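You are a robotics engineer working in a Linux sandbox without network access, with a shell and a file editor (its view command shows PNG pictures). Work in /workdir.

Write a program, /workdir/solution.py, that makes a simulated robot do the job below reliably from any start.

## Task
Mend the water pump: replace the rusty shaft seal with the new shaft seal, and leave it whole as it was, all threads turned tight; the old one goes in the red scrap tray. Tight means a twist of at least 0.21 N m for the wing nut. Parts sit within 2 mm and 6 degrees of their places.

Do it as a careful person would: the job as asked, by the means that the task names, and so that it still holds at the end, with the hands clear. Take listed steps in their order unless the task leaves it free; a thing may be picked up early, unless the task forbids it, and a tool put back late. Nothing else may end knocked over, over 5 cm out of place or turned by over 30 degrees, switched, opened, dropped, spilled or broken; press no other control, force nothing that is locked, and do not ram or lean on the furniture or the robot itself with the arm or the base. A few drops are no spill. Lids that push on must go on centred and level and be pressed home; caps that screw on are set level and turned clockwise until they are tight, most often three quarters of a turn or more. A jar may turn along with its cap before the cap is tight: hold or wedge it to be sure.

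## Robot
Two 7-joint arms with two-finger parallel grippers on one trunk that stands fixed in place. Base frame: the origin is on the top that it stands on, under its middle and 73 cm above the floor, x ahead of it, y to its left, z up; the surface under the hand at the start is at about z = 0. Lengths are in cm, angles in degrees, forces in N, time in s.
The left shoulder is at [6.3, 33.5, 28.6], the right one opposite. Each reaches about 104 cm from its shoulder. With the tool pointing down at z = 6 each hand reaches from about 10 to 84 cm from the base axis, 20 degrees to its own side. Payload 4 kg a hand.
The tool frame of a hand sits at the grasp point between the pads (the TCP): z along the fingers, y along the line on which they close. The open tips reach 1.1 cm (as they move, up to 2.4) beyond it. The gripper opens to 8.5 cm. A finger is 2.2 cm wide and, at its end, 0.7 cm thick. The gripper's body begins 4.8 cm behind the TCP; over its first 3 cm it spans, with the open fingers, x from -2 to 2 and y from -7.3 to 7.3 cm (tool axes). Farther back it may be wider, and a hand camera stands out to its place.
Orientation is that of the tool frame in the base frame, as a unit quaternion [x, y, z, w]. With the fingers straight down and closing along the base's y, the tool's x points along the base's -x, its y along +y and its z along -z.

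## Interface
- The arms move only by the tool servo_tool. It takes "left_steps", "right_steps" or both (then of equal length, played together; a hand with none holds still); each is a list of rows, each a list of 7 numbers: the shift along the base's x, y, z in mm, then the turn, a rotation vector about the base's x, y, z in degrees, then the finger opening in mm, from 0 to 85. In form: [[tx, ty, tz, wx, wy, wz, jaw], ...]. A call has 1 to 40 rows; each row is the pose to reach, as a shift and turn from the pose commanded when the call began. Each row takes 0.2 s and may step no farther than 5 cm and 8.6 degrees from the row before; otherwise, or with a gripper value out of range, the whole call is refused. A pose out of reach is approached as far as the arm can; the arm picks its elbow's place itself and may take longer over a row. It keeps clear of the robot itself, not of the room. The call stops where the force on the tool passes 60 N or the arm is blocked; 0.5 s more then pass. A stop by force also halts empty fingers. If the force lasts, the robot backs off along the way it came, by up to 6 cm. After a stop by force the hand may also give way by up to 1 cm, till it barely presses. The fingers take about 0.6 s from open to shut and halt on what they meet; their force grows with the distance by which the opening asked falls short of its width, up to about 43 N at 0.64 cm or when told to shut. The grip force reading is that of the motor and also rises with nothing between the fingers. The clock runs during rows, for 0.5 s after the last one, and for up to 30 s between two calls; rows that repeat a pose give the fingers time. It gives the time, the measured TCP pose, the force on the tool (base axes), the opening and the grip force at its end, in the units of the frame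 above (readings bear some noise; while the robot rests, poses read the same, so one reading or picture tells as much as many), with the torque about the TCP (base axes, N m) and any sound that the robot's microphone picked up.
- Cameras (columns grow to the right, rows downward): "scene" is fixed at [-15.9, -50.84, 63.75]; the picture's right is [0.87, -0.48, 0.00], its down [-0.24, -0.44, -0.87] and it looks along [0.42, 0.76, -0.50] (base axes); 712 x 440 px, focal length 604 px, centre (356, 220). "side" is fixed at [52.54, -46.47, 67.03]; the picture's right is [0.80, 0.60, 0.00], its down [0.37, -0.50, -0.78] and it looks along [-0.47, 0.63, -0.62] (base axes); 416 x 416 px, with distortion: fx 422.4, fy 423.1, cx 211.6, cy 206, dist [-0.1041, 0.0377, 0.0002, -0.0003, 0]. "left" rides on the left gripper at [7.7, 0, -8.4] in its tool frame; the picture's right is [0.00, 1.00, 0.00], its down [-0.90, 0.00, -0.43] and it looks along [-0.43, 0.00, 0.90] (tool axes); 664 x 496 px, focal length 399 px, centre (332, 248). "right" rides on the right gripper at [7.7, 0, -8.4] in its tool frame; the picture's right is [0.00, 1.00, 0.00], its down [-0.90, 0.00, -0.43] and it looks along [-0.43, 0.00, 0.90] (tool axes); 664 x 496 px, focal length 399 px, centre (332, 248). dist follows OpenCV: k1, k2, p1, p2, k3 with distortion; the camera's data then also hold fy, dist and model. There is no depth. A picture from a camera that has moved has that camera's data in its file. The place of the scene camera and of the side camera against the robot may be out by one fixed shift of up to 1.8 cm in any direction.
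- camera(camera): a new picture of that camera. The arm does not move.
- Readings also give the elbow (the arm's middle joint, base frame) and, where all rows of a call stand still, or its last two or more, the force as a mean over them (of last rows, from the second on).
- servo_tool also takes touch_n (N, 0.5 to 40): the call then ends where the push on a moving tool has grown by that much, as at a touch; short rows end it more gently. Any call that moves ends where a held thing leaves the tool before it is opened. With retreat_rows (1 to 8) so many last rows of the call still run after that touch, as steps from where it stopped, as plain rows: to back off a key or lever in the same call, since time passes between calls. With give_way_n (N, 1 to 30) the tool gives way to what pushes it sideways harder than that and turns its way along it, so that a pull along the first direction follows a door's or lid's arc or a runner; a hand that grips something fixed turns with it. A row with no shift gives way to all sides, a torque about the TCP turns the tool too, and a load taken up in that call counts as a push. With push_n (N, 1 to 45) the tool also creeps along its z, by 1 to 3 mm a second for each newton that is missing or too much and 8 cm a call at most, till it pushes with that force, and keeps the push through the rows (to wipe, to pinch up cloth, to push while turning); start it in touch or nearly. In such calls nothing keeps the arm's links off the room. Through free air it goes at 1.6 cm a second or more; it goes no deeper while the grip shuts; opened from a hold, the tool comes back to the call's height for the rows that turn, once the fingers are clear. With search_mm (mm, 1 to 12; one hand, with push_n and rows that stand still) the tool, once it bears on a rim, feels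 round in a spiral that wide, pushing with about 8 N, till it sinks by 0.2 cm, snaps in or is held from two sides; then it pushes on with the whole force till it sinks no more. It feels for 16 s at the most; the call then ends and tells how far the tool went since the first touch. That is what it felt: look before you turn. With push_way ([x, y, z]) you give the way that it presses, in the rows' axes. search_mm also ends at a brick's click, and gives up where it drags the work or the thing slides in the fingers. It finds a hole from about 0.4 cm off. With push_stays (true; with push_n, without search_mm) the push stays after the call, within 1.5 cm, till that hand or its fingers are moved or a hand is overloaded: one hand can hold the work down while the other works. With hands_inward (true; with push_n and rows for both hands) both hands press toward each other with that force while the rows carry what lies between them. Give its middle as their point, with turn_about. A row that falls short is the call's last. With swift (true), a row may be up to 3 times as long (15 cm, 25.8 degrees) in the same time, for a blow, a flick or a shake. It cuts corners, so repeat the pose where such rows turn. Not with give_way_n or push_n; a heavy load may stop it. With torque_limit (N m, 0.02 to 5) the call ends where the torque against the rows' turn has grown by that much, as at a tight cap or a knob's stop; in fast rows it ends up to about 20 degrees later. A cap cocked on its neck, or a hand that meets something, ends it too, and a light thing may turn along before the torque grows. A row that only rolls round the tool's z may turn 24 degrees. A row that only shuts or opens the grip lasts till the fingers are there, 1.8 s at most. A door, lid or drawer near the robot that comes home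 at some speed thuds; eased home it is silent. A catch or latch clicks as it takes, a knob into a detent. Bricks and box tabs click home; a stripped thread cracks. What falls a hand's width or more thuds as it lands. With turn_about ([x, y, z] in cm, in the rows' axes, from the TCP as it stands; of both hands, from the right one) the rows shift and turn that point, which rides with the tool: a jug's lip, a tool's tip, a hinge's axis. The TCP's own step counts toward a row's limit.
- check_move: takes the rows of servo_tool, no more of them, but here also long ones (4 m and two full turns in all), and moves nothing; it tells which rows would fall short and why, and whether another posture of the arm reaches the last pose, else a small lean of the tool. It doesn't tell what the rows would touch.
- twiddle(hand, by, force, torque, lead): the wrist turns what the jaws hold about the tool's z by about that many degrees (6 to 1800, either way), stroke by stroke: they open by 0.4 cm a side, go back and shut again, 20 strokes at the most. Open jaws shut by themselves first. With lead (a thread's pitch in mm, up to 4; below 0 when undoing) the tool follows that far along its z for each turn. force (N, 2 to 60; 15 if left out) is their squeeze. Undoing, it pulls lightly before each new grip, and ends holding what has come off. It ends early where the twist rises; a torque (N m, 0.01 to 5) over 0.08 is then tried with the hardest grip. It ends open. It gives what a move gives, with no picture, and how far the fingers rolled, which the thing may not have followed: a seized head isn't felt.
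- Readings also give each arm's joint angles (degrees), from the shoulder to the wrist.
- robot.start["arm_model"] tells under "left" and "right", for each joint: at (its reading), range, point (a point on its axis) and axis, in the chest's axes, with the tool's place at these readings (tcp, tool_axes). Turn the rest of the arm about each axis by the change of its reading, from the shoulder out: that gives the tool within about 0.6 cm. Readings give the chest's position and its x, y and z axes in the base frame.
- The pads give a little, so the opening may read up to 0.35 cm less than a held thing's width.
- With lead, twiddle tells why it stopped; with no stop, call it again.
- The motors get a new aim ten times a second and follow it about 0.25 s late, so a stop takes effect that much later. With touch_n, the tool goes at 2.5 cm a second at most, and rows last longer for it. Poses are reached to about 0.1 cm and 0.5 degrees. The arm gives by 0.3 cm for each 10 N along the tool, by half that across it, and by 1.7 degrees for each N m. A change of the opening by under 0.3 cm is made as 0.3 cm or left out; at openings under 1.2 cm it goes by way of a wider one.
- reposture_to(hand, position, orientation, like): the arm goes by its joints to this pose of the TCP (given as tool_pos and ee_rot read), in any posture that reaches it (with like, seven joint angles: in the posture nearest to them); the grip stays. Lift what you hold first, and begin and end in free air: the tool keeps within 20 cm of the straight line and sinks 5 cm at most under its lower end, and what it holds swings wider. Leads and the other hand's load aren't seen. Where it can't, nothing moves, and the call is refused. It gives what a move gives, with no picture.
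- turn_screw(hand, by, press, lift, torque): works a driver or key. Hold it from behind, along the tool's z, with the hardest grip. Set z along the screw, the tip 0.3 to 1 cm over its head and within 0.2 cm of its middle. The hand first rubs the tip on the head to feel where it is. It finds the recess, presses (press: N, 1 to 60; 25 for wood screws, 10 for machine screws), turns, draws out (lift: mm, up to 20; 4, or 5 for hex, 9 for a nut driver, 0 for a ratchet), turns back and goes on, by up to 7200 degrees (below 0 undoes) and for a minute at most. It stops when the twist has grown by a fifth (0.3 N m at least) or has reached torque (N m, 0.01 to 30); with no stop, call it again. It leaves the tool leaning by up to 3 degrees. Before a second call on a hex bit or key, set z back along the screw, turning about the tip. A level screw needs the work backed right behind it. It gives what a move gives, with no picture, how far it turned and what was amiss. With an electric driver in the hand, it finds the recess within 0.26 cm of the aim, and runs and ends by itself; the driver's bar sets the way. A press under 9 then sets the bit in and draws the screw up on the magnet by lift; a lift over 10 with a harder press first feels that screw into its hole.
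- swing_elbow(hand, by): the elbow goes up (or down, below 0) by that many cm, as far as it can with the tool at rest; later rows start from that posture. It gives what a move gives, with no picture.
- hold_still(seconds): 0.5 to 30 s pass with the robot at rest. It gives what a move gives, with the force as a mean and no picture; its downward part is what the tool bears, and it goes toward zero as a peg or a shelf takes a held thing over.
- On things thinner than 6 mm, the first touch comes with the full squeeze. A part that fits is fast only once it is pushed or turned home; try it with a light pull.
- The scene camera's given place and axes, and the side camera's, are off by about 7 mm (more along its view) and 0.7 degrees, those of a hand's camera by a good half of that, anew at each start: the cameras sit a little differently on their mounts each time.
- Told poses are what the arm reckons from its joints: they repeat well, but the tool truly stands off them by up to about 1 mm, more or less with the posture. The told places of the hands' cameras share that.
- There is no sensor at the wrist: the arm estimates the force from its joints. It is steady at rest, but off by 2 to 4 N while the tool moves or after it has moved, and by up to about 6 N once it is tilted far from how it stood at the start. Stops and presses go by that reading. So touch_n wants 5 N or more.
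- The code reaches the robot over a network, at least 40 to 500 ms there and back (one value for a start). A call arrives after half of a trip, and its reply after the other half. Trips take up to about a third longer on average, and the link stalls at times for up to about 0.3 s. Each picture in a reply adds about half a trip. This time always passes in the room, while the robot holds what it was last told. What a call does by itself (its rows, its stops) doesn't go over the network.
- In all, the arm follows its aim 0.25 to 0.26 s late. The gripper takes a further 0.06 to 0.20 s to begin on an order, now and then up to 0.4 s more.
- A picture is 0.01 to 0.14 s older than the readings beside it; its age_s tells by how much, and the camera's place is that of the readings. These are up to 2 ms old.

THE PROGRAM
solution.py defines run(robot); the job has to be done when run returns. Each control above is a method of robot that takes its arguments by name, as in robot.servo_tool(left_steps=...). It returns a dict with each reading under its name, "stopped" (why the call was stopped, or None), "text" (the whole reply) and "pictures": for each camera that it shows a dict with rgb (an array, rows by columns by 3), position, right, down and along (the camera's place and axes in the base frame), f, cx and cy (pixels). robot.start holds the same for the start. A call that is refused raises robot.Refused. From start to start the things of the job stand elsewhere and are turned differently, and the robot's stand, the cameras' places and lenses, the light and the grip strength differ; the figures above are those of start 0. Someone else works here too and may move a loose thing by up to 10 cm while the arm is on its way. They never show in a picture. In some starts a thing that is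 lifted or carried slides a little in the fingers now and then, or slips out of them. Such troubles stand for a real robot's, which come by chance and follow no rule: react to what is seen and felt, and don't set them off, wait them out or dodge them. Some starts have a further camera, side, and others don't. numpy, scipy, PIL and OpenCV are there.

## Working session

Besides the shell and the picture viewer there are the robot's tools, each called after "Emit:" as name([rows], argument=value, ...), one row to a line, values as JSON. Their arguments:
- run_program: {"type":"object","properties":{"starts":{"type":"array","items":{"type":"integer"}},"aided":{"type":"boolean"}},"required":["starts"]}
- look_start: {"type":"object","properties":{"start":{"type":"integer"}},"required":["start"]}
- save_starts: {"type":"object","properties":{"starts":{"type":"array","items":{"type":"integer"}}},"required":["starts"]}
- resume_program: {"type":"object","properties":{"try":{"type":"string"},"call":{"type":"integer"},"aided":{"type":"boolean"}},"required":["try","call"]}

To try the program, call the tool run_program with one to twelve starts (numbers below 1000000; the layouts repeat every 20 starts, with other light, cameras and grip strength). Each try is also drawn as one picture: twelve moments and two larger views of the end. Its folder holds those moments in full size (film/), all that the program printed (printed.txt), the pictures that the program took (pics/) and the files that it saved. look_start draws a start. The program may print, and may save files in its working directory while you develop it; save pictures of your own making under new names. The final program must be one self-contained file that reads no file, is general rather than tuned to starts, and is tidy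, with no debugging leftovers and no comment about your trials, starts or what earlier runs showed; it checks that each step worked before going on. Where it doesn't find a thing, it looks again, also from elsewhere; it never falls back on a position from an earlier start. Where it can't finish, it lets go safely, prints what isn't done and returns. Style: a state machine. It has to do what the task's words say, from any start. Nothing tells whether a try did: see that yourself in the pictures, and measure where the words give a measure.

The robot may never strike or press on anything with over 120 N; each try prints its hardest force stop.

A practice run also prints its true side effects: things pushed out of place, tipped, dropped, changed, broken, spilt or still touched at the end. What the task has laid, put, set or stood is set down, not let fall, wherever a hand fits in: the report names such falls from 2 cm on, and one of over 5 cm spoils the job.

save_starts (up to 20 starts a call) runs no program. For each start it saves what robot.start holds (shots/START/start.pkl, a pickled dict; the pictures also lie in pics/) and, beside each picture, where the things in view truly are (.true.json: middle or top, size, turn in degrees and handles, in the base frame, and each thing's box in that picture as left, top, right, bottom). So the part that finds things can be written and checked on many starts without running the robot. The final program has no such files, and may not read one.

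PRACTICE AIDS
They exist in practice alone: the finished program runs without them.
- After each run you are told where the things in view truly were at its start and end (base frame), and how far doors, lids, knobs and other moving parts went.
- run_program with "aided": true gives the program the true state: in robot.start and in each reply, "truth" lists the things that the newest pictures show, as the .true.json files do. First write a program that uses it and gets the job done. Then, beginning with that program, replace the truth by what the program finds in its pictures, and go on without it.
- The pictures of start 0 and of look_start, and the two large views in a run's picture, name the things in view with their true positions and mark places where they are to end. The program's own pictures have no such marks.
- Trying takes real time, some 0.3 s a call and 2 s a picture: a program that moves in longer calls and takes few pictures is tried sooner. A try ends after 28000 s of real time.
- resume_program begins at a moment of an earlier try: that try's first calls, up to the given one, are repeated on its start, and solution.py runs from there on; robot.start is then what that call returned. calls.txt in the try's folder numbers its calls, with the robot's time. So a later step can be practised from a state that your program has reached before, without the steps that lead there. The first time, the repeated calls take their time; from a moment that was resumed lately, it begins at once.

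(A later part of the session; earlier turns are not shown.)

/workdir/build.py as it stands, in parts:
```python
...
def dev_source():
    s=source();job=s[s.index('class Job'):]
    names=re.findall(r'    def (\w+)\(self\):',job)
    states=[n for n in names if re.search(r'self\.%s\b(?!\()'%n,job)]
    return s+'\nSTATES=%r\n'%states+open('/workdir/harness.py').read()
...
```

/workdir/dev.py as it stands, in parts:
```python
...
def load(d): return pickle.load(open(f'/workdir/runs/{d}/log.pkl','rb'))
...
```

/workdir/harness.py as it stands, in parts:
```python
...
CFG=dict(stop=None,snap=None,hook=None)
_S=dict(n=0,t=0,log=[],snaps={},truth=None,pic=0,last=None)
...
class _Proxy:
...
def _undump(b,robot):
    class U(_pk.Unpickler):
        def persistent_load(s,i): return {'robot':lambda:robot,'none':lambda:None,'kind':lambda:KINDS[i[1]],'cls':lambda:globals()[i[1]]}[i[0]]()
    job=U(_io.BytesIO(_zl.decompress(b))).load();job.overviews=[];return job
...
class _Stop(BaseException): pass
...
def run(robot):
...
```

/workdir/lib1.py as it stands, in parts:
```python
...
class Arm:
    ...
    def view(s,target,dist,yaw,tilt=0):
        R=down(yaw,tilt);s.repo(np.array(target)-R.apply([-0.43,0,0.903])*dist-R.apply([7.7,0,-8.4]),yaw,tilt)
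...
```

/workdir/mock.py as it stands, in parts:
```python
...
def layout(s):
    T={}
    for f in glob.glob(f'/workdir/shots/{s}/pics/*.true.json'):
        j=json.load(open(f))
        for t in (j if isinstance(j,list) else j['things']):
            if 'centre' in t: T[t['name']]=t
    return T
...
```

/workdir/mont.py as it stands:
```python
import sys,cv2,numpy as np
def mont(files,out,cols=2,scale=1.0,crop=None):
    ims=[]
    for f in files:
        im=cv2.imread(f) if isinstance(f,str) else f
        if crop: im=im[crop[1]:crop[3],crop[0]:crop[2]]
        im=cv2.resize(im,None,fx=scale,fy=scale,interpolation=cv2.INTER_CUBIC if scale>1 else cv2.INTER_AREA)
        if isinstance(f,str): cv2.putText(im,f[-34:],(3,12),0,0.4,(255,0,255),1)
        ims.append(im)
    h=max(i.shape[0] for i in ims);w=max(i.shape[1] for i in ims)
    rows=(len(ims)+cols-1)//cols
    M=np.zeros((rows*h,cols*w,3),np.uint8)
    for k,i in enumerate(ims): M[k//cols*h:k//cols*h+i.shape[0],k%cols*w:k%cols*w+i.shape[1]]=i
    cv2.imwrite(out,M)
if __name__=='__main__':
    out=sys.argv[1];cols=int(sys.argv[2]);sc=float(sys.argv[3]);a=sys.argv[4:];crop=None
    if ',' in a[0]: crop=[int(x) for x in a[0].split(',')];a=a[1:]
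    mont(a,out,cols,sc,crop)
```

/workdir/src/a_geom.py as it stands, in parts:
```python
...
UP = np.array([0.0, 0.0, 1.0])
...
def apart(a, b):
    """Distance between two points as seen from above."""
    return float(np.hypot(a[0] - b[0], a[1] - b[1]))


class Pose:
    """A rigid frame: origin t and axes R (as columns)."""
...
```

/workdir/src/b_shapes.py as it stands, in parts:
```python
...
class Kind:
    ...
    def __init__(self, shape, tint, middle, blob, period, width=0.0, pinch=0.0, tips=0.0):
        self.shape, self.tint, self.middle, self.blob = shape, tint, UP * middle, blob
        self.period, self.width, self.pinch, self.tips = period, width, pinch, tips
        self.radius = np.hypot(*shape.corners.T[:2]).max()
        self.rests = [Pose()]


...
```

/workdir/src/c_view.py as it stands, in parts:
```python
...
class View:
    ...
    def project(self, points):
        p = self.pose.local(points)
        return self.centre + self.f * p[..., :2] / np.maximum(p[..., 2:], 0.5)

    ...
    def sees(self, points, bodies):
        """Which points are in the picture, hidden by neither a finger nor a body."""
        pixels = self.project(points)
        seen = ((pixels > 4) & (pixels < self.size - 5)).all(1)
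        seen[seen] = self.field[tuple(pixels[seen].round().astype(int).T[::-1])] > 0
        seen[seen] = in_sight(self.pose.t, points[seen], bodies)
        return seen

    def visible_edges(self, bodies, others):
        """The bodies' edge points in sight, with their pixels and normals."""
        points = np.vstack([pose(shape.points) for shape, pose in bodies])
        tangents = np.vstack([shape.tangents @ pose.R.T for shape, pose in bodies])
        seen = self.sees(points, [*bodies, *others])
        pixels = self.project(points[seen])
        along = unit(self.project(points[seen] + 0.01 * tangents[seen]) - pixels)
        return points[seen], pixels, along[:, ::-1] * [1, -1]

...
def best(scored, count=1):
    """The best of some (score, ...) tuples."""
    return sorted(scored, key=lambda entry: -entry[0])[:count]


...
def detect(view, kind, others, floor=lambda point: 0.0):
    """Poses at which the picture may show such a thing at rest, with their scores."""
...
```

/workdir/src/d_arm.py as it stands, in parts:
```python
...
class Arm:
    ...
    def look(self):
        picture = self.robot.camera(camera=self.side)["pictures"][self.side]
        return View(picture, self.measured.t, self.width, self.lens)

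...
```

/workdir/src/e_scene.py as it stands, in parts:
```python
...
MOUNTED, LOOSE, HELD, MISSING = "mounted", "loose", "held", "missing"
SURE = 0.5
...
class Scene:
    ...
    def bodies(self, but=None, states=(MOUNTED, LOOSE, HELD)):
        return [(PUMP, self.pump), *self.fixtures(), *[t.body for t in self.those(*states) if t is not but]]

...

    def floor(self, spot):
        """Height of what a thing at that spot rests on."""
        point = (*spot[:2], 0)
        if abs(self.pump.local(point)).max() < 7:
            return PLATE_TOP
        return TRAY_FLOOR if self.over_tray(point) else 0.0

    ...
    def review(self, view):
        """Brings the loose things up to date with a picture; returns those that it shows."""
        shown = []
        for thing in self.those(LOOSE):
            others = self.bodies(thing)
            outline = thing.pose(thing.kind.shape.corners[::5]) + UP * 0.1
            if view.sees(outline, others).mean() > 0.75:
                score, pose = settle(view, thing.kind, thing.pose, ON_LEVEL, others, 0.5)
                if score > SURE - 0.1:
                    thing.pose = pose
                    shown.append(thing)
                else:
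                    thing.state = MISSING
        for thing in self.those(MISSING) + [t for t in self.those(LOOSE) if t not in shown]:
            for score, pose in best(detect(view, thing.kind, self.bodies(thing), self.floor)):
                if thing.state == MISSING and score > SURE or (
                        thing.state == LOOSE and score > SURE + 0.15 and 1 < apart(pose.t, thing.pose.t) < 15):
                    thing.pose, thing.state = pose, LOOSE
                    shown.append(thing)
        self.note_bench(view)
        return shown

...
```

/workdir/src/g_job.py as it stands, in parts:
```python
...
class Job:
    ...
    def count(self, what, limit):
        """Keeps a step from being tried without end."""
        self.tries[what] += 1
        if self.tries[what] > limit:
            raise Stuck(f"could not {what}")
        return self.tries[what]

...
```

```bash
cd /workdir && cat build.py harness.py mock.py dev.py; ls runs
```

```text
"""build.py final | dev [extra.py ...] [@run:call]"""
import sys,glob,re,pickle,base64
def source(): return ''.join(open(f).read() for f in sorted(glob.glob('/workdir/src/*.py')))
def dev_source():
    s=source();job=s[s.index('class Job'):]
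    names=re.findall(r'    def (\w+)\(self\):',job)
    states=[n for n in names if re.search(r'self\.%s\b(?!\()'%n,job)]
    return s+'\nSTATES=%r\n'%states+open('/workdir/harness.py').read()
if __name__=='__main__':
    s=source() if sys.argv[1]=='final' else dev_source()
    for a in sys.argv[2:]:
        if a[0]=='@':
            run,n=a[1:].split(':');s+="\nCFG['snap']=%r\n"%base64.b64encode(pickle.dumps(pickle.load(open(f'/workdir/runs/{run}/log.pkl','rb'))['snaps'][int(n)]))
        else: s+='\n'+(open(a).read() if a.endswith('.py') else a)+'\n'
    open('/workdir/solution.py','w').write(s);exec(s,{'__name__':'x'});print(len(s.split('\n')),'lines')

# ======== dev harness (not part of the final program)
import pickle as _pk, time as _tm, traceback as _tb, base64 as _b64, zlib as _zl, io as _io
np.set_printoptions(suppress=True,precision=2,linewidth=200)
CFG=dict(stop=None,snap=None,hook=None)
_S=dict(n=0,t=0,log=[],snaps={},truth=None,pic=0,last=None)
def _fp(p): return 'None' if p is None else '(%.2f %.2f %.2f y%.1f l%.1f)'%(*p.t,wrap(p.yaw),p.lean)
class _Proxy:
    def __init__(s,robot): s._r=robot;s.start=robot.start;s.Refused=robot.Refused
    def __getattr__(s,name):
        def call(**k):
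            _S['n']+=1
            try: r=getattr(s._r,name)(**k)
            except s.Refused as e:
                _S['log'].append((name,k,str(e)));print('   !! refused',name,str(e)[:300]);raise
            q={a:b for a,b in r.items() if a!='pictures'};q['pictures']={c:{a:b for a,b in p.items() if a!='rgb'} for c,p in (r.get('pictures') or {}).items()}
            _S['log'].append((name,k,q));_S['t']=r.get('t',_S['t'])
            if name=='camera': _S['truth']=r.get('truth');_S['pic']+=1
            else:
                ex=[l for l in r['text'].split('\n') if l and not l.startswith(('t:','left_','right_','chest')) and 'allow a turn' not in l and 'changed by as much as was asked' not in l]
                if ex: print('   >> #%d'%_S['n'],name,' | '.join(ex)[:330])
            return r
        return call
class _P(_pk.Pickler):
    def persistent_id(s,o):
        if isinstance(o,_Proxy): return ('robot',)
        if isinstance(o,View): return ('none',)
        if isinstance(o,Kind): return ('kind',[k for k,v in KINDS.items() if v is o][0])
        if isinstance(o,type) and globals().get(o.__name__) is o and o.__name__!='Counter': return ('cls',o.__name__)
        if isinstance(o,np.ndarray) and o.ndim==3: return ('none',)
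def _dump(job):
    f=_io.BytesIO();_P(f).dump(job);return _zl.compress(f.getvalue())
def _undump(b,robot):
    class U(_pk.Unpickler):
        def persistent_load(s,i): return {'robot':lambda:robot,'none':lambda:None,'kind':lambda:KINDS[i[1]],'cls':lambda:globals()[i[1]]}[i[0]]()
    job=U(_io.BytesIO(_zl.decompress(b))).load();job.overviews=[];return job
_TN={'cover':'cover','impeller':'impeller','rusty seal':'rusty','new seal':'new shaft','scrap tray':'tray'}
def _true(thing):
    T=[t for t in _S['truth'] or [] if _TN.get(thing.name,'nut') in t['name'] and 'centre' in t]
    if not T or thing.pose is None: return ''
    c=thing.pose((thing.kind.shape.low+thing.kind.shape.high)/2);t=min(T,key=lambda t:np.linalg.norm(c-t['centre']))
    return 'err %s ty%.0f tl%s'%(c-t['centre'],wrap(t['yaw']+90),t['tilt'])
def _wrap(cls,name,before=None,after=None):
    f=getattr(cls,name)
    def g(*a,**k):
        m=before(*a,**k) if before else None
        r=f(*a,**k)
        if after: after(r,m,*a,**k)
        return r
    g.__name__=name;setattr(cls,name,g)
class _Stop(BaseException): pass
def _state(name):
    def before(job):
        print('[%s] #%d t%.0f cpu%.0f'%(name,_S['n'],_S['t'],_tm.process_time()),job.arm.side,job.thing and job.thing.name,job.target,_fp(job.arm.pose),'w%.2f'%job.arm.width)
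        _S['snaps'].setdefault(_S['n'],(name,_S['pic'],_dump(job)))
        if CFG['stop'] and CFG['stop'](name,job): raise _Stop()
    _wrap(Job,name,before)
import inspect as _in
for _n in STATES: _state(_n)
def _rv(shown,m,scene,view,*a):
    for t,(st,p) in zip(scene.things,m):
        if t.state!=st or (p is not None and np.linalg.norm(p.t-t.pose.t)>.25): print('   pic%d review'%(_S['pic']-1),t.name,st,'->',t.state,_fp(t.pose),'s%.2f'%view.score(t.kind,t.pose,scene.bodies(t)),_true(t))
_wrap(Scene,'review',lambda s,*a:[(t.state,t.pose) for t in s.things],_rv)
_wrap(Scene,'inspect',None,lambda r,m,s,v,t:print('   pic%d inspect'%(_S['pic']-1),t.name,_fp(t.pose),'s%.2f'%v.score(t.kind,t.pose,s.bodies(t)),_true(t)))
_wrap(Job,'check_hold',lambda j,v:v.tool@j.grasp.inverse(),lambda r,m,j,v:print('   pic%d hold'%(_S['pic']-1),r,_fp(j.thing.pose),'slid',(j.thing.middle-m(j.thing.kind.middle))@v.tool.R,spin_of(j.thing.pose.R@m.R.T)@v.tool.R,'s%.2f'%v.score(j.thing.kind,j.thing.pose,j.scene.bodies(j.thing)),_true(j.thing)))
_wrap(Job,'calibrate',None,lambda r,m,j:print('   calibrated',j.arm.side,_fp(j.scene.pump),j.arm.lens.error.t,spin_of(j.arm.lens.error.R),'leaflet',_fp(j.scene.leaflet)))
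_wrap(Arm,'feel',None,lambda r,m,a,z,f:r>.01 and print('   feel short %.2f at z %.2f'%(r,a.pose.t[2]),a.reading('contact_force')))
_wrap(Job,'drive',None,lambda r,m,j,a,**k:(j.arm.squeeze>2.5 or abs(r)>1) and print('   drive %.0f left %.0f g%.1f'%(a,r,j.arm.squeeze),j.arm.reading('torque')[2],j.arm.reading('contact_force')))
def run(robot):
    robot=_Proxy(robot)
    try:
        if CFG['snap']:
            name,_,b=_pk.loads(_b64.b64decode(CFG['snap']));job=_undump(b,robot);state=getattr(job,name)
        else: job=Job(robot);state=None
        if CFG['hook']: state=CFG['hook'](job) or state
        if state: job.survey=state
        job.run()
    except _Stop: print('dev stop')
    except Exception: print(_tb.format_exc())
    finally:
        if not CFG.get('offline'):
            _pk.dump(dict(start={k:v for k,v in robot.start.items() if k!='pictures'},log=_S['log'],snaps=_S['snaps']),open('log.pkl','wb'));print('\n'*2000)
import os;os.environ['OMP_NUM_THREADS']=os.environ['OPENBLAS_NUM_THREADS']='1'
from dev import *
import json,sys
def layout(s):
    T={}
    for f in glob.glob(f'/workdir/shots/{s}/pics/*.true.json'):
        j=json.load(open(f))
        for t in (j if isinstance(j,list) else j['things']):
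            if 'centre' in t: T[t['name']]=t
    return T
class Robot:
    class Refused(Exception): pass
    def __init__(s):
        s.p={'left':tool_pose((35,13,44),0),'right':tool_pose((33,-17,43),0)};s.w={'left':8.5,'right':8.5};s.t=0;s.g=0;s.start=s.r()
    def r(s,stopped=None):
        d=dict(stopped=stopped,t=s.t,text='')
        for h in s.p: d.update({h+'_tool_pos':s.p[h].t,h+'_ee_rot':Rotation.from_matrix(s.p[h].R).as_quat(),h+'_width':s.w[h],h+'_grasp_force':s.g})
        return d
    def reposture_to(s,hand,position,orientation,like):
        s.p[hand]=Pose(position,Rotation.from_quat(orientation).as_matrix());s.t+=1.5;return s.r()
    def check_move(s,**k): return {'text':'every row is in reach'}
    def servo_tool(s,**k):
        h='left' if 'left_steps' in k else 'right';rows=np.array(k[h+'_steps']);assert 1<=len(rows)<=40
        d=np.diff(np.vstack([np.zeros(7),rows]),axis=0);assert np.linalg.norm(d[:,:3],axis=1).max()<=50
        R=[np.eye(3)]+[spin(r[3:6]) for r in rows];a=max(np.linalg.norm(spin_of(x@y.T)) for x,y in zip(R,R[1:]))
        assert a<=8.6 or (a<24 and abs(rows[:,3:5]).max()==0),a
        p=s.p[h];s.p[h]=Pose(p.t+rows[-1,:3]/10,R[-1]@p.R);s.t+=.2*len(rows)+.8;j=s.job
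        s.w[h]=rows[-1,6]/10 or getattr(j.grasp,'width',j.thing.kind.width);f=sys._getframe();names=[]
        while f: names.append(f.f_code.co_name);f=f.f_back
        s.g=s.g+.5 if 'tighten' in names else 0
        if 'touch_n' in k and j.thing.state==HELD and rows[-1,2]<0: s.p[h]=s.p[h].at_height((j.goal@j.grasp).t[2]);return s.r('touch')
        return s.r()
class FV:
    def __init__(s,arm): s.tool=arm.pose;s.pose=arm.pose@CAMERA_MOUNT
Arm.look=lambda a:FV(a)
Scene.review=lambda s,v,*a:s.those(LOOSE)
Scene.refit_pump=lambda *a:None
def _i(s,v,t): t.pose=t.pose.at_height(min(t.pose.t[2],14.7));return 14.1 if sys._getframe(2).f_code.co_name=='tighten' else t.pose.t[2]
Scene.inspect=_i
Job.check_hold=lambda j,v:True
Job.calibrate=lambda j:setattr(j.arm.lens,'calibrated',True)
_rel=Job.release
def rel(j,st):
    t=j.goal@j.grasp;j.trace.append('%s>%s(%s %.0f,%.0f y%.0f t%.0f)'%(j.thing.name[:3],j.target[0],j.arm.side[0],*j.goal.t[:2],wrap(t.yaw),180-t.lean));_rel(j,st)
Job.release=rel
def make(s):
    T=layout(s);r=Robot();j=r.job=Job(r);sc=j.scene;j.trace=[]
    c=T['pump cover']['centre'];sc.place_pump(upright(round(c[0]+1.2),c[1]))
    t=T['leaflet'];sc.leaflet=upright(*t['centre'][:2],0,t['yaw']+90)@Pose((-9.3,0,0))
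    t=T['red scrap tray'];sc.tray.pose=upright(*t['centre'][:2],0,t['yaw']);sc.tray.state=LOOSE
    t=T.get('new shaft seal',{'centre':[30,-28]});sc.new_seal.pose=upright(*t['centre'][:2]);sc.new_seal.state=LOOSE
    sc.bench=(abs(MAP[...,1])<47)&(MAP[...,0]>2)&(MAP[...,0]<42)
    j.arm=j.main_arm=min(j.arms,key=lambda arm:abs(apart(arm.shoulder,sc.pump.t)-48));j.arm.lens.calibrated=True
    j.survey=j.choose
    return j
if __name__=='__main__':
    for s in map(int,sys.argv[1:]):
        j=make(s);t=time.time();sc=j.scene
        print(s,sc.pump.t[:2],sc.new_seal.pose.t[:2],[np.round(j.planner.sweep(j.arm,n) or 0) for n in sc.nuts],end=' ')
        j.run();print('   ',' '.join(j.trace),'t%.0f cpu%.0f'%(j.robot.t,time.time()-t))
import glob,pickle,time
exec(''.join(open(f).read() for f in sorted(glob.glob('/workdir/src/*.py'))))
from mont import mont
np.set_printoptions(suppress=True,precision=3,linewidth=200)
def load(d): return pickle.load(open(f'/workdir/runs/{d}/log.pkl','rb'))
def draw(v,raw,bodies,crop,sc=3,others=()):
    im=cv2.resize(raw[crop[1]:crop[3],crop[0]:crop[2],::-1],None,fx=sc,fy=sc,interpolation=cv2.INTER_CUBIC)
    for i,(s,p) in enumerate(bodies):
        _,px,_=v.visible_edges(s,p,[b for j,b in enumerate(bodies) if j!=i]+list(others))
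        for q in (px+.5-crop[:2])*sc-.5: cv2.circle(im,(int(round(q[0])),int(round(q[1]))),1,(255,0,255),-1)
    return im
002_start0
003_start0
004_start0
005_start12
005_start15
005_start16
005_start3
005_start6
005_start7
006_start0
006_start1
006_start4
006_start8
007_start0
007_start1
007_start4
007_start8
008_start0
009_start0
010_start0
011_start0
012_start3
013_start0
014_start0
014_start6
015_start1
015_start10
015_start11
015_start12
015_start13
015_start2
015_start3
015_start4
015_start5
015_start7
015_start8
015_start9
```

```bash
cd /workdir && cat > layouts.py <<'E'
import glob,json,pickle,re
L={}
for s in range(20):
    T={}
    for f in glob.glob(f'/workdir/shots/{s}/pics/*.true.json'):
        j=json.load(open(f))
        for t in (j if isinstance(j,list) else j['things']):
            if 'centre' in t: T[t['name']]=t
    for f in sorted(glob.glob(f'/workdir/runs/*_start{s}/log.pkl')):
        d=pickle.load(open(f,'rb'))
        def walk(o):
            if isinstance(o,dict):
                if 'centre' in o and 'name' in o: T.setdefault(o['name'],o)
                else:
                    for v in o.values(): walk(v)
            elif isinstance(o,(list,tuple)):
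                for v in o: walk(v)
        walk(d)
    L[s]=T;print(s,{k:T[k]['centre'][:2] if k in T else None for k in ('pump cover','red scrap tray','new shaft seal','leaflet')})
json.dump(L,open('layouts.json','w'))
E
python3 layouts.py; ls runs/015_start8 runs/015_start8/pics; grep . runs/015_start8/printed.txt
```

```text
0 {'pump cover': [22.8, -7.0], 'red scrap tray': [23.8, 16.3], 'new shaft seal': [28.1, 5.7], 'leaflet': [42.8, 6.3]}
1 {'pump cover': [22.8, -7.0], 'red scrap tray': [14.5, 11.7], 'new shaft seal': [31.9, 9.5], 'leaflet': [51.2, -13.9]}
2 {'pump cover': [27.8, -12.0], 'red scrap tray': [32.6, 18.6], 'new shaft seal': [12.9, -2.7], 'leaflet': [54.3, -14.1]}
3 {'pump cover': [27.8, -2.0], 'red scrap tray': [23.9, 20.6], 'new shaft seal': [23.5, -17.7], 'leaflet': [56.3, -1.5]}
4 {'pump cover': [22.8, -7.0], 'red scrap tray': [15.0, 10.2], 'new shaft seal': [30.5, 4.0], 'leaflet': [49.4, -10.0]}
5 {'pump cover': [22.8, -12.0], 'red scrap tray': [18.0, 16.9], 'new shaft seal': [29.1, -1.1], 'leaflet': [49.3, -1.2]}
6 {'pump cover': [17.8, -17.0], 'red scrap tray': [16.7, 3.0], 'new shaft seal': [14.9, -25.6], 'leaflet': [42.1, -19.8]}
7 {'pump cover': [17.8, -17.0], 'red scrap tray': [14.3, 13.0], 'new shaft seal': [4.0, -16.1], 'leaflet': [45.6, -19.4]}
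8 {'pump cover': [22.8, -7.0], 'red scrap tray': [12.5, 16.3], 'new shaft seal': [27.0, 6.3], 'leaflet': [44.9, 5.1]}
9 {'pump cover': [27.8, -12.0], 'red scrap tray': [33.5, 8.7], 'new shaft seal': [16.0, 10.6], 'leaflet': [53.6, -13.0]}
10 {'pump cover': [27.8, -7.0], 'red scrap tray': [14.0, 12.6], 'new shaft seal': [33.6, 7.5], 'leaflet': [51.9, 7.0]}
11 {'pump cover': [27.8, -12.0], 'red scrap tray': [16.6, 11.6], 'new shaft seal': [27.2, -27.0], 'leaflet': [56.8, -12.8]}
12 {'pump cover': [22.8, -17.0], 'red scrap tray': [23.8, 4.1], 'new shaft seal': [33.1, -28.4], 'leaflet': [51.8, -24.6]}
13 {'pump cover': [22.8, -12.0], 'red scrap tray': [20.8, 6.7], 'new shaft seal': [25.2, -25.6], 'leaflet': [50.7, -20.5]}
14 {'pump cover': [22.8, -7.0], 'red scrap tray': [35.2, 21.8], 'new shaft seal': [31.7, 8.0], 'leaflet': [46.2, -14.7]}
15 {'pump cover': [27.8, -17.0], 'red scrap tray': [23.3, 8.6], 'new shaft seal': [29.5, -29.5], 'leaflet': [53.8, -7.4]}
16 {'pump cover': [27.8, -12.0], 'red scrap tray': [30.3, 10.4], 'new shaft seal': [37.9, -6.4], 'leaflet': [56.9, -18.5]}
17 {'pump cover': [27.8, -12.0], 'red scrap tray': None, 'new shaft seal': [14.3, -14.8], 'leaflet': [57.4, 0.8]}
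18 {'pump cover': [27.8, -17.0], 'red scrap tray': None, 'new shaft seal': [18.2, -6.4], 'leaflet': [59.0, -9.0]}
19 {'pump cover': [17.8, -12.0], 'red scrap tray': None, 'new shaft seal': [6.0, -16.3], 'leaflet': [46.1, -5.8]}
runs/015_start8:
calls.txt
film
film.png
log.pkl
pics
printed.txt
solution.py

runs/015_start8/pics:
000_left.json
000_left.png
000_right.json
000_right.png
000_scene.json
000_scene.png
000_side.json
000_side.png
004_left.json
004_left.png
005_right.json
005_right.png
011_left.json
011_left.png
015_left.json
015_left.png
019_left.json
019_left.png
023_left.json
023_left.png
[survey] #0 t0 cpu1 left None None (35.75 11.60 39.35 y0.0 l179.9) w8.52
   pic5 review scrap tray missing -> loose (12.45 16.34 0.00 y62.9 l0.0) s0.82 err [-0.05  0.04  0.  ] ty153 tl0
   pic5 review new seal missing -> loose (26.97 6.35 -0.00 y0.0 l0.0) s0.77 err [-0.03  0.05 -0.05] ty18 tl0
   pic5 review scrap tray loose -> missing (12.45 16.34 0.00 y62.9 l0.0) s0.25 err [-0.05  0.04  0.  ] ty153 tl0
   pic5 review scrap tray missing -> loose (12.19 16.46 -0.00 y63.1 l0.0) s0.70 err [-0.31  0.16 -0.  ] ty153 tl0
   calibrated left (23.99 -7.01 0.00 y0.1 l0.0) [-0.21  0.2  -0.3 ] [-0.12 -0.44  0.21] leaflet (36.08 4.90 0.00 y5.0 l0.0)
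[choose] #17 t51 cpu23 left None None (26.89 -3.23 24.50 y-115.4 l180.0) w8.52
[undo] #17 t51 cpu23 left first wing nut bench (26.89 -3.23 24.50 y-115.4 l180.0) w8.52
dev stop
```

```bash
cd /workdir && cat mont.py; python3 -c "
from mont import mont
import cv2,glob
ims=[cv2.imread(f) for f in sorted(glob.glob('runs/015_start8/pics/0[0-2][1-9]_*.png'))]
import numpy as np
cv2.imwrite('/tmp/m.png',np.vstack([np.hstack(ims[:3]),np.hstack(ims[3:6])]))
"
```

```text
import sys,cv2,numpy as np
def mont(files,out,cols=2,scale=1.0,crop=None):
    ims=[]
    for f in files:
        im=cv2.imread(f) if isinstance(f,str) else f
        if crop: im=im[crop[1]:crop[3],crop[0]:crop[2]]
        im=cv2.resize(im,None,fx=scale,fy=scale,interpolation=cv2.INTER_CUBIC if scale>1 else cv2.INTER_AREA)
        if isinstance(f,str): cv2.putText(im,f[-34:],(3,12),0,0.4,(255,0,255),1)
        ims.append(im)
    h=max(i.shape[0] for i in ims);w=max(i.shape[1] for i in ims)
    rows=(len(ims)+cols-1)//cols
    M=np.zeros((rows*h,cols*w,3),np.uint8)
    for k,i in enumerate(ims): M[k//cols*h:k//cols*h+i.shape[0],k%cols*w:k%cols*w+i.shape[1]]=i
    cv2.imwrite(out,M)
if __name__=='__main__':
    out=sys.argv[1];cols=int(sys.argv[2]);sc=float(sys.argv[3]);a=sys.argv[4:];crop=None
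    if ',' in a[0]: crop=[int(x) for x in a[0].split(',')];a=a[1:]
    mont(a,out,cols,sc,crop)
```

View /tmp/m.png

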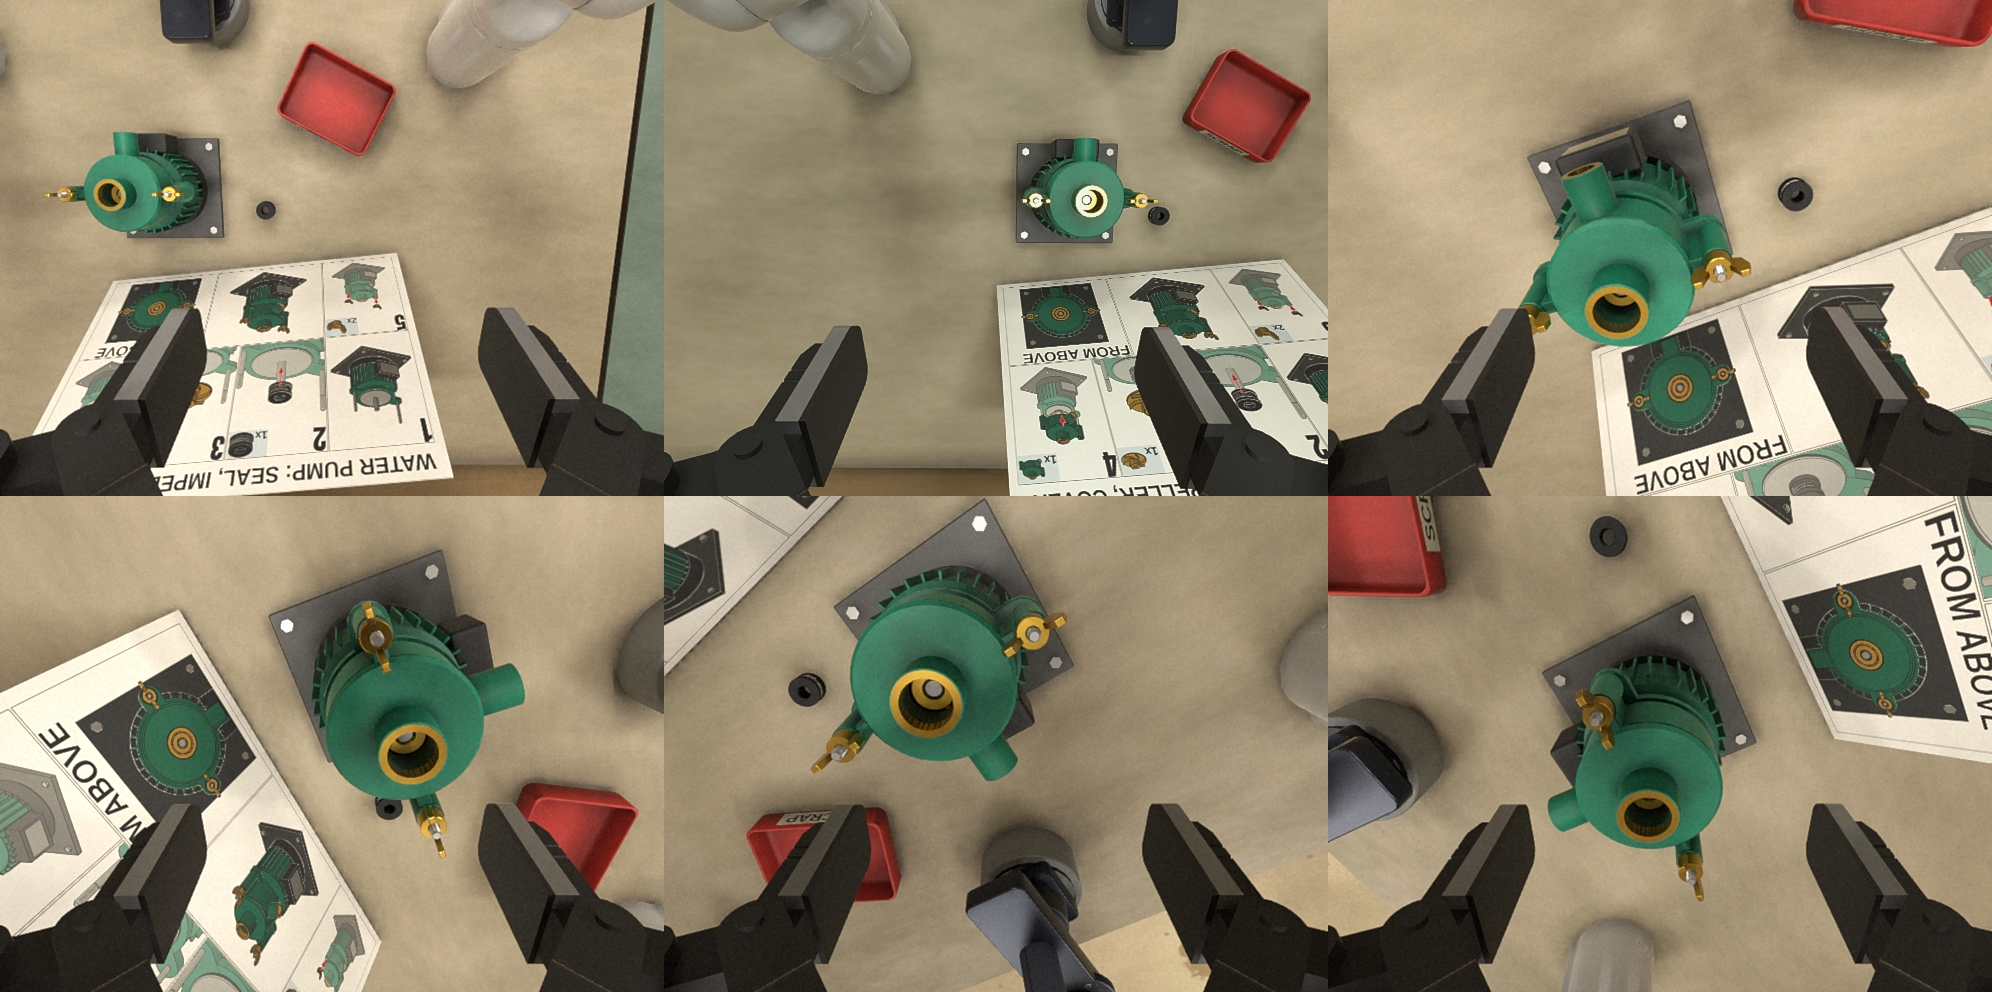

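```bash
cd /workdir && python3 - <<'E'
import re
def sub(f,a,b,n=1):
    s=open(f).read();assert s.count(a)>=1,(f,a);open(f,'w').write(s.replace(a,b))
sub('src/b_shapes.py',"""        self.rests = [Pose()]
""","""        corners = shape.corners[::len(shape.corners) // 30 | 1] - self.middle
        self.cloud = self.middle + np.vstack([corners * scale for scale in (0.95, 0.65, 0.35)])
        self.rests = [Pose()]
""")
sub('src/c_view.py',"""    def visible_edges(self""","""    def covers(self, kind, pose, others):
        \"\"\"Whether most of such a thing would be in sight at that pose.\"\"\"
        return self.sees(pose(kind.cloud), others).mean() > 0.75

    def visible_edges(self""")
sub('src/e_scene.py',"""            outline = thing.pose(thing.kind.shape.corners[::5]) + UP * 0.1
            if view.sees(outline, others).mean() > 0.75:
""","""            if view.covers(thing.kind, thing.pose, others):
""")
sub('src/e_scene.py',"""            for score, pose in best(detect(view, thing.kind, self.bodies(thing), self.floor)):
                if thing.state == MISSING and score > SURE or (
                        thing.state == LOOSE and score > SURE + 0.15 and 1 < apart(pose.t, thing.pose.t) < 15):
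""","""            others = self.bodies(thing)
            for score, pose in best(detect(view, thing.kind, others, lambda spot: self.floor(thing, spot))):
                moved = thing.state == LOOSE and score > SURE + 0.15 and 1 < apart(pose.t, thing.pose.t) < 15
                if (moved or thing.state == MISSING and score > SURE) and view.covers(thing.kind, pose, others):
""")
sub('src/e_scene.py',"""    def floor(self, spot):
        \"\"\"Height of what a thing at that spot rests on.\"\"\"
        point = (*spot[:2], 0)
""","""    def floor(self, thing, spot):
        \"\"\"Height of what the thing would rest on at that spot.\"\"\"
        point = (*spot[:2], 0)
        if thing is self.tray:
            return 0.0
""")
sub('mock.py',open('mock.py').read().split('def layout(s):')[1].split('class Robot')[0],"""
    T=json.load(open('/workdir/layouts.json'))[str(s)];T.setdefault('red scrap tray',dict(centre=[30,12],yaw=20));return T
""")
E
cat > ed.py <<'E'
def sub(f,a,b):
    f=f if '/' in f or f.endswith('.py') else [g for g in __import__('glob').glob('/workdir/src/%s_*.py'%f)][0]
    s=open(f).read();assert s.count(a)==1,(f,s.count(a),a);open(f,'w').write(s.replace(a,b))
E
cat > replay.py <<'E'
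"""replay.py run [run...]: runs the present source on a recorded log, as long as the calls agree"""
import os;os.environ['OMP_NUM_THREADS']=os.environ['OPENBLAS_NUM_THREADS']='1'
import sys,pickle,glob,time,build
from mont import mont
exec(build.dev_source());CFG['offline']=True
class Replay:
    class Refused(Exception): pass
    def __init__(s,d,n=0):
        s.d=pickle.load(open(f'/workdir/runs/{d}/log.pkl','rb'));s.log=s.d['log'];s.n=n
        s.files=[f for f in sorted(glob.glob(f'/workdir/runs/{d}/pics/*.png'),key=lambda f:int(os.path.basename(f).split('_')[0])) if '/000_' not in f]
        s.start=next((r for k,a,r in s.log[:n][::-1] if k not in('camera','check_move') and isinstance(r,dict)),s.d['start'])
    def __getattr__(s,name):
        def call(**k):
            if s.n>=len(s.log) or s.log[s.n][0]!=name: print('replay ends at',s.n,name);raise _Stop()
            r=s.log[s.n][2];s.n+=1
            if isinstance(r,str): raise s.Refused(r)
            if name=='camera':
                s.file=s.files[sum(l[0]=='camera' for l in s.log[:s.n])-1];s.raw=r['pictures'][k['camera']]['rgb']=cv2.imread(s.file)[...,::-1]
            return r
        return call
def at(d,n):
    """job at the snapshot n"""
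    r=Replay(d,n);name,pic,b=r.d['snaps'][n];_S['n']=n;_S['pic']=pic;j=_undump(b,_Proxy(r));j.rep=r;return j,name
def next_view(j,skip=0):
    r=j.rep
    for _ in range(skip+1):
        while r.log[r.n][0]!='camera':
            if isinstance(r.log[r.n][2],dict) and r.log[r.n][0]!='check_move':
                for a in j.arms: a.reply=r.log[r.n][2]
            r.n+=1
        v=[a for a in j.arms if a.side==r.log[r.n][1]['camera']][0].look()
    v.raw=r.raw;v.file=r.file;return v
def draw(v,bodies,others=(),sc=3,half=70):
    c=v.project(bodies[0][1].t).astype(int);x0,y0=np.clip(c-half,0,v.size-2*half)
    im=cv2.resize(v.raw[y0:y0+2*half,x0:x0+2*half,::-1],None,fx=sc,fy=sc,interpolation=cv2.INTER_CUBIC)
    for q in (v.visible_edges(bodies,list(others))[1]+.5-(x0,y0))*sc-.5: cv2.circle(im,(int(round(q[0])),int(round(q[1]))),1,(255,0,255),-1)
    return im
if __name__=='__main__':
    for d in sys.argv[1:]:
        print('=====',d);_S.update(n=0,pic=0)
        if ':' in d:
            j,name=at(d.split(':')[0],int(d.split(':')[1]));j.survey=getattr(j,name)
            try: j.run()
            except _Stop: pass
        else: run(Replay(d))
E
(python3 replay.py 015_start{1,2,8} | grep -v '^\[' > /tmp/a.txt &  python3 replay.py 015_start{5,11} | grep -v '^\[' > /tmp/b.txt; wait); cat /tmp/a.txt /tmp/b.txt
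```

```text
===== 015_start1
   pic5 review scrap tray missing -> loose (14.56 11.74 -0.00 y113.3 l0.0) s0.83 err [ 0.07  0.04 -0.  ] ty22 tl0
   pic5 review new seal missing -> loose (31.82 9.55 -0.00 y-0.0 l0.0) s0.77 err [-0.08  0.05 -0.05] ty-160 tl0
   calibrated left (24.00 -7.01 0.00 y0.1 l0.0) [-0.28  0.31 -0.32] [-0.03 -0.05  0.25] leaflet (42.13 -14.23 0.00 y5.3 l0.0)
replay ends at 17 servo_tool
dev stop
===== 015_start2
   pic5 review scrap tray missing -> loose (32.46 18.72 -0.00 y98.0 l0.0) s0.80 err [-0.14  0.12 -0.  ] ty8 tl0
   pic5 review new seal missing -> loose (12.86 -2.57 -0.00 y8.2 l0.0) s0.73 err [-0.04  0.13 -0.05] ty141 tl0
   calibrated left (28.99 -11.91 0.00 y0.2 l0.0) [-0.06 -0.17 -0.27] [ 0.18  0.28 -0.25] leaflet (45.54 -14.50 0.00 y1.9 l0.0)
replay ends at 17 servo_tool
dev stop
===== 015_start8
   pic5 review scrap tray missing -> loose (12.45 16.34 0.00 y62.9 l0.0) s0.82 err [-0.05  0.04  0.  ] ty153 tl0
   pic5 review new seal missing -> loose (26.97 6.35 -0.00 y0.0 l0.0) s0.77 err [-0.03  0.05 -0.05] ty18 tl0
   calibrated left (23.99 -7.01 0.00 y0.1 l0.0) [-0.21  0.2  -0.3 ] [-0.12 -0.44  0.21] leaflet (36.08 4.90 0.00 y5.0 l0.0)
replay ends at 17 servo_tool
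dev stop
===== 015_start5
   pic5 review scrap tray missing -> loose (18.08 16.85 -0.00 y87.9 l0.0) s0.85 err [ 0.08 -0.05 -0.  ] ty-2 tl0
   pic5 review new seal missing -> loose (29.16 -1.20 -0.00 y0.0 l0.0) s0.76 err [ 0.06 -0.1  -0.05] ty-165 tl0
   calibrated left (23.99 -12.06 0.00 y-0.1 l0.0) [-0.04 -0.11 -0.03] [-0.   -0.31 -0.13] leaflet (40.03 -2.70 0.00 y8.8 l0.0)
replay ends at 17 servo_tool
dev stop
===== 015_start11
   pic5 review scrap tray missing -> loose (16.64 11.66 -0.00 y98.2 l0.0) s0.85 err [ 0.04  0.06 -0.  ] ty8 tl0
   pic5 review new seal missing -> loose (27.28 -26.94 -0.00 y-0.0 l0.0) s0.80 err [ 0.08  0.06 -0.05] ty135 tl0
   calibrated left (29.05 -11.95 0.00 y0.0 l0.0) [-0.01  0.12 -0.73] [ 0.43 -0.22  0.29] leaflet (47.37 -10.68 0.00 y-10.3 l0.0)
replay ends at 17 servo_tool
dev stop
```

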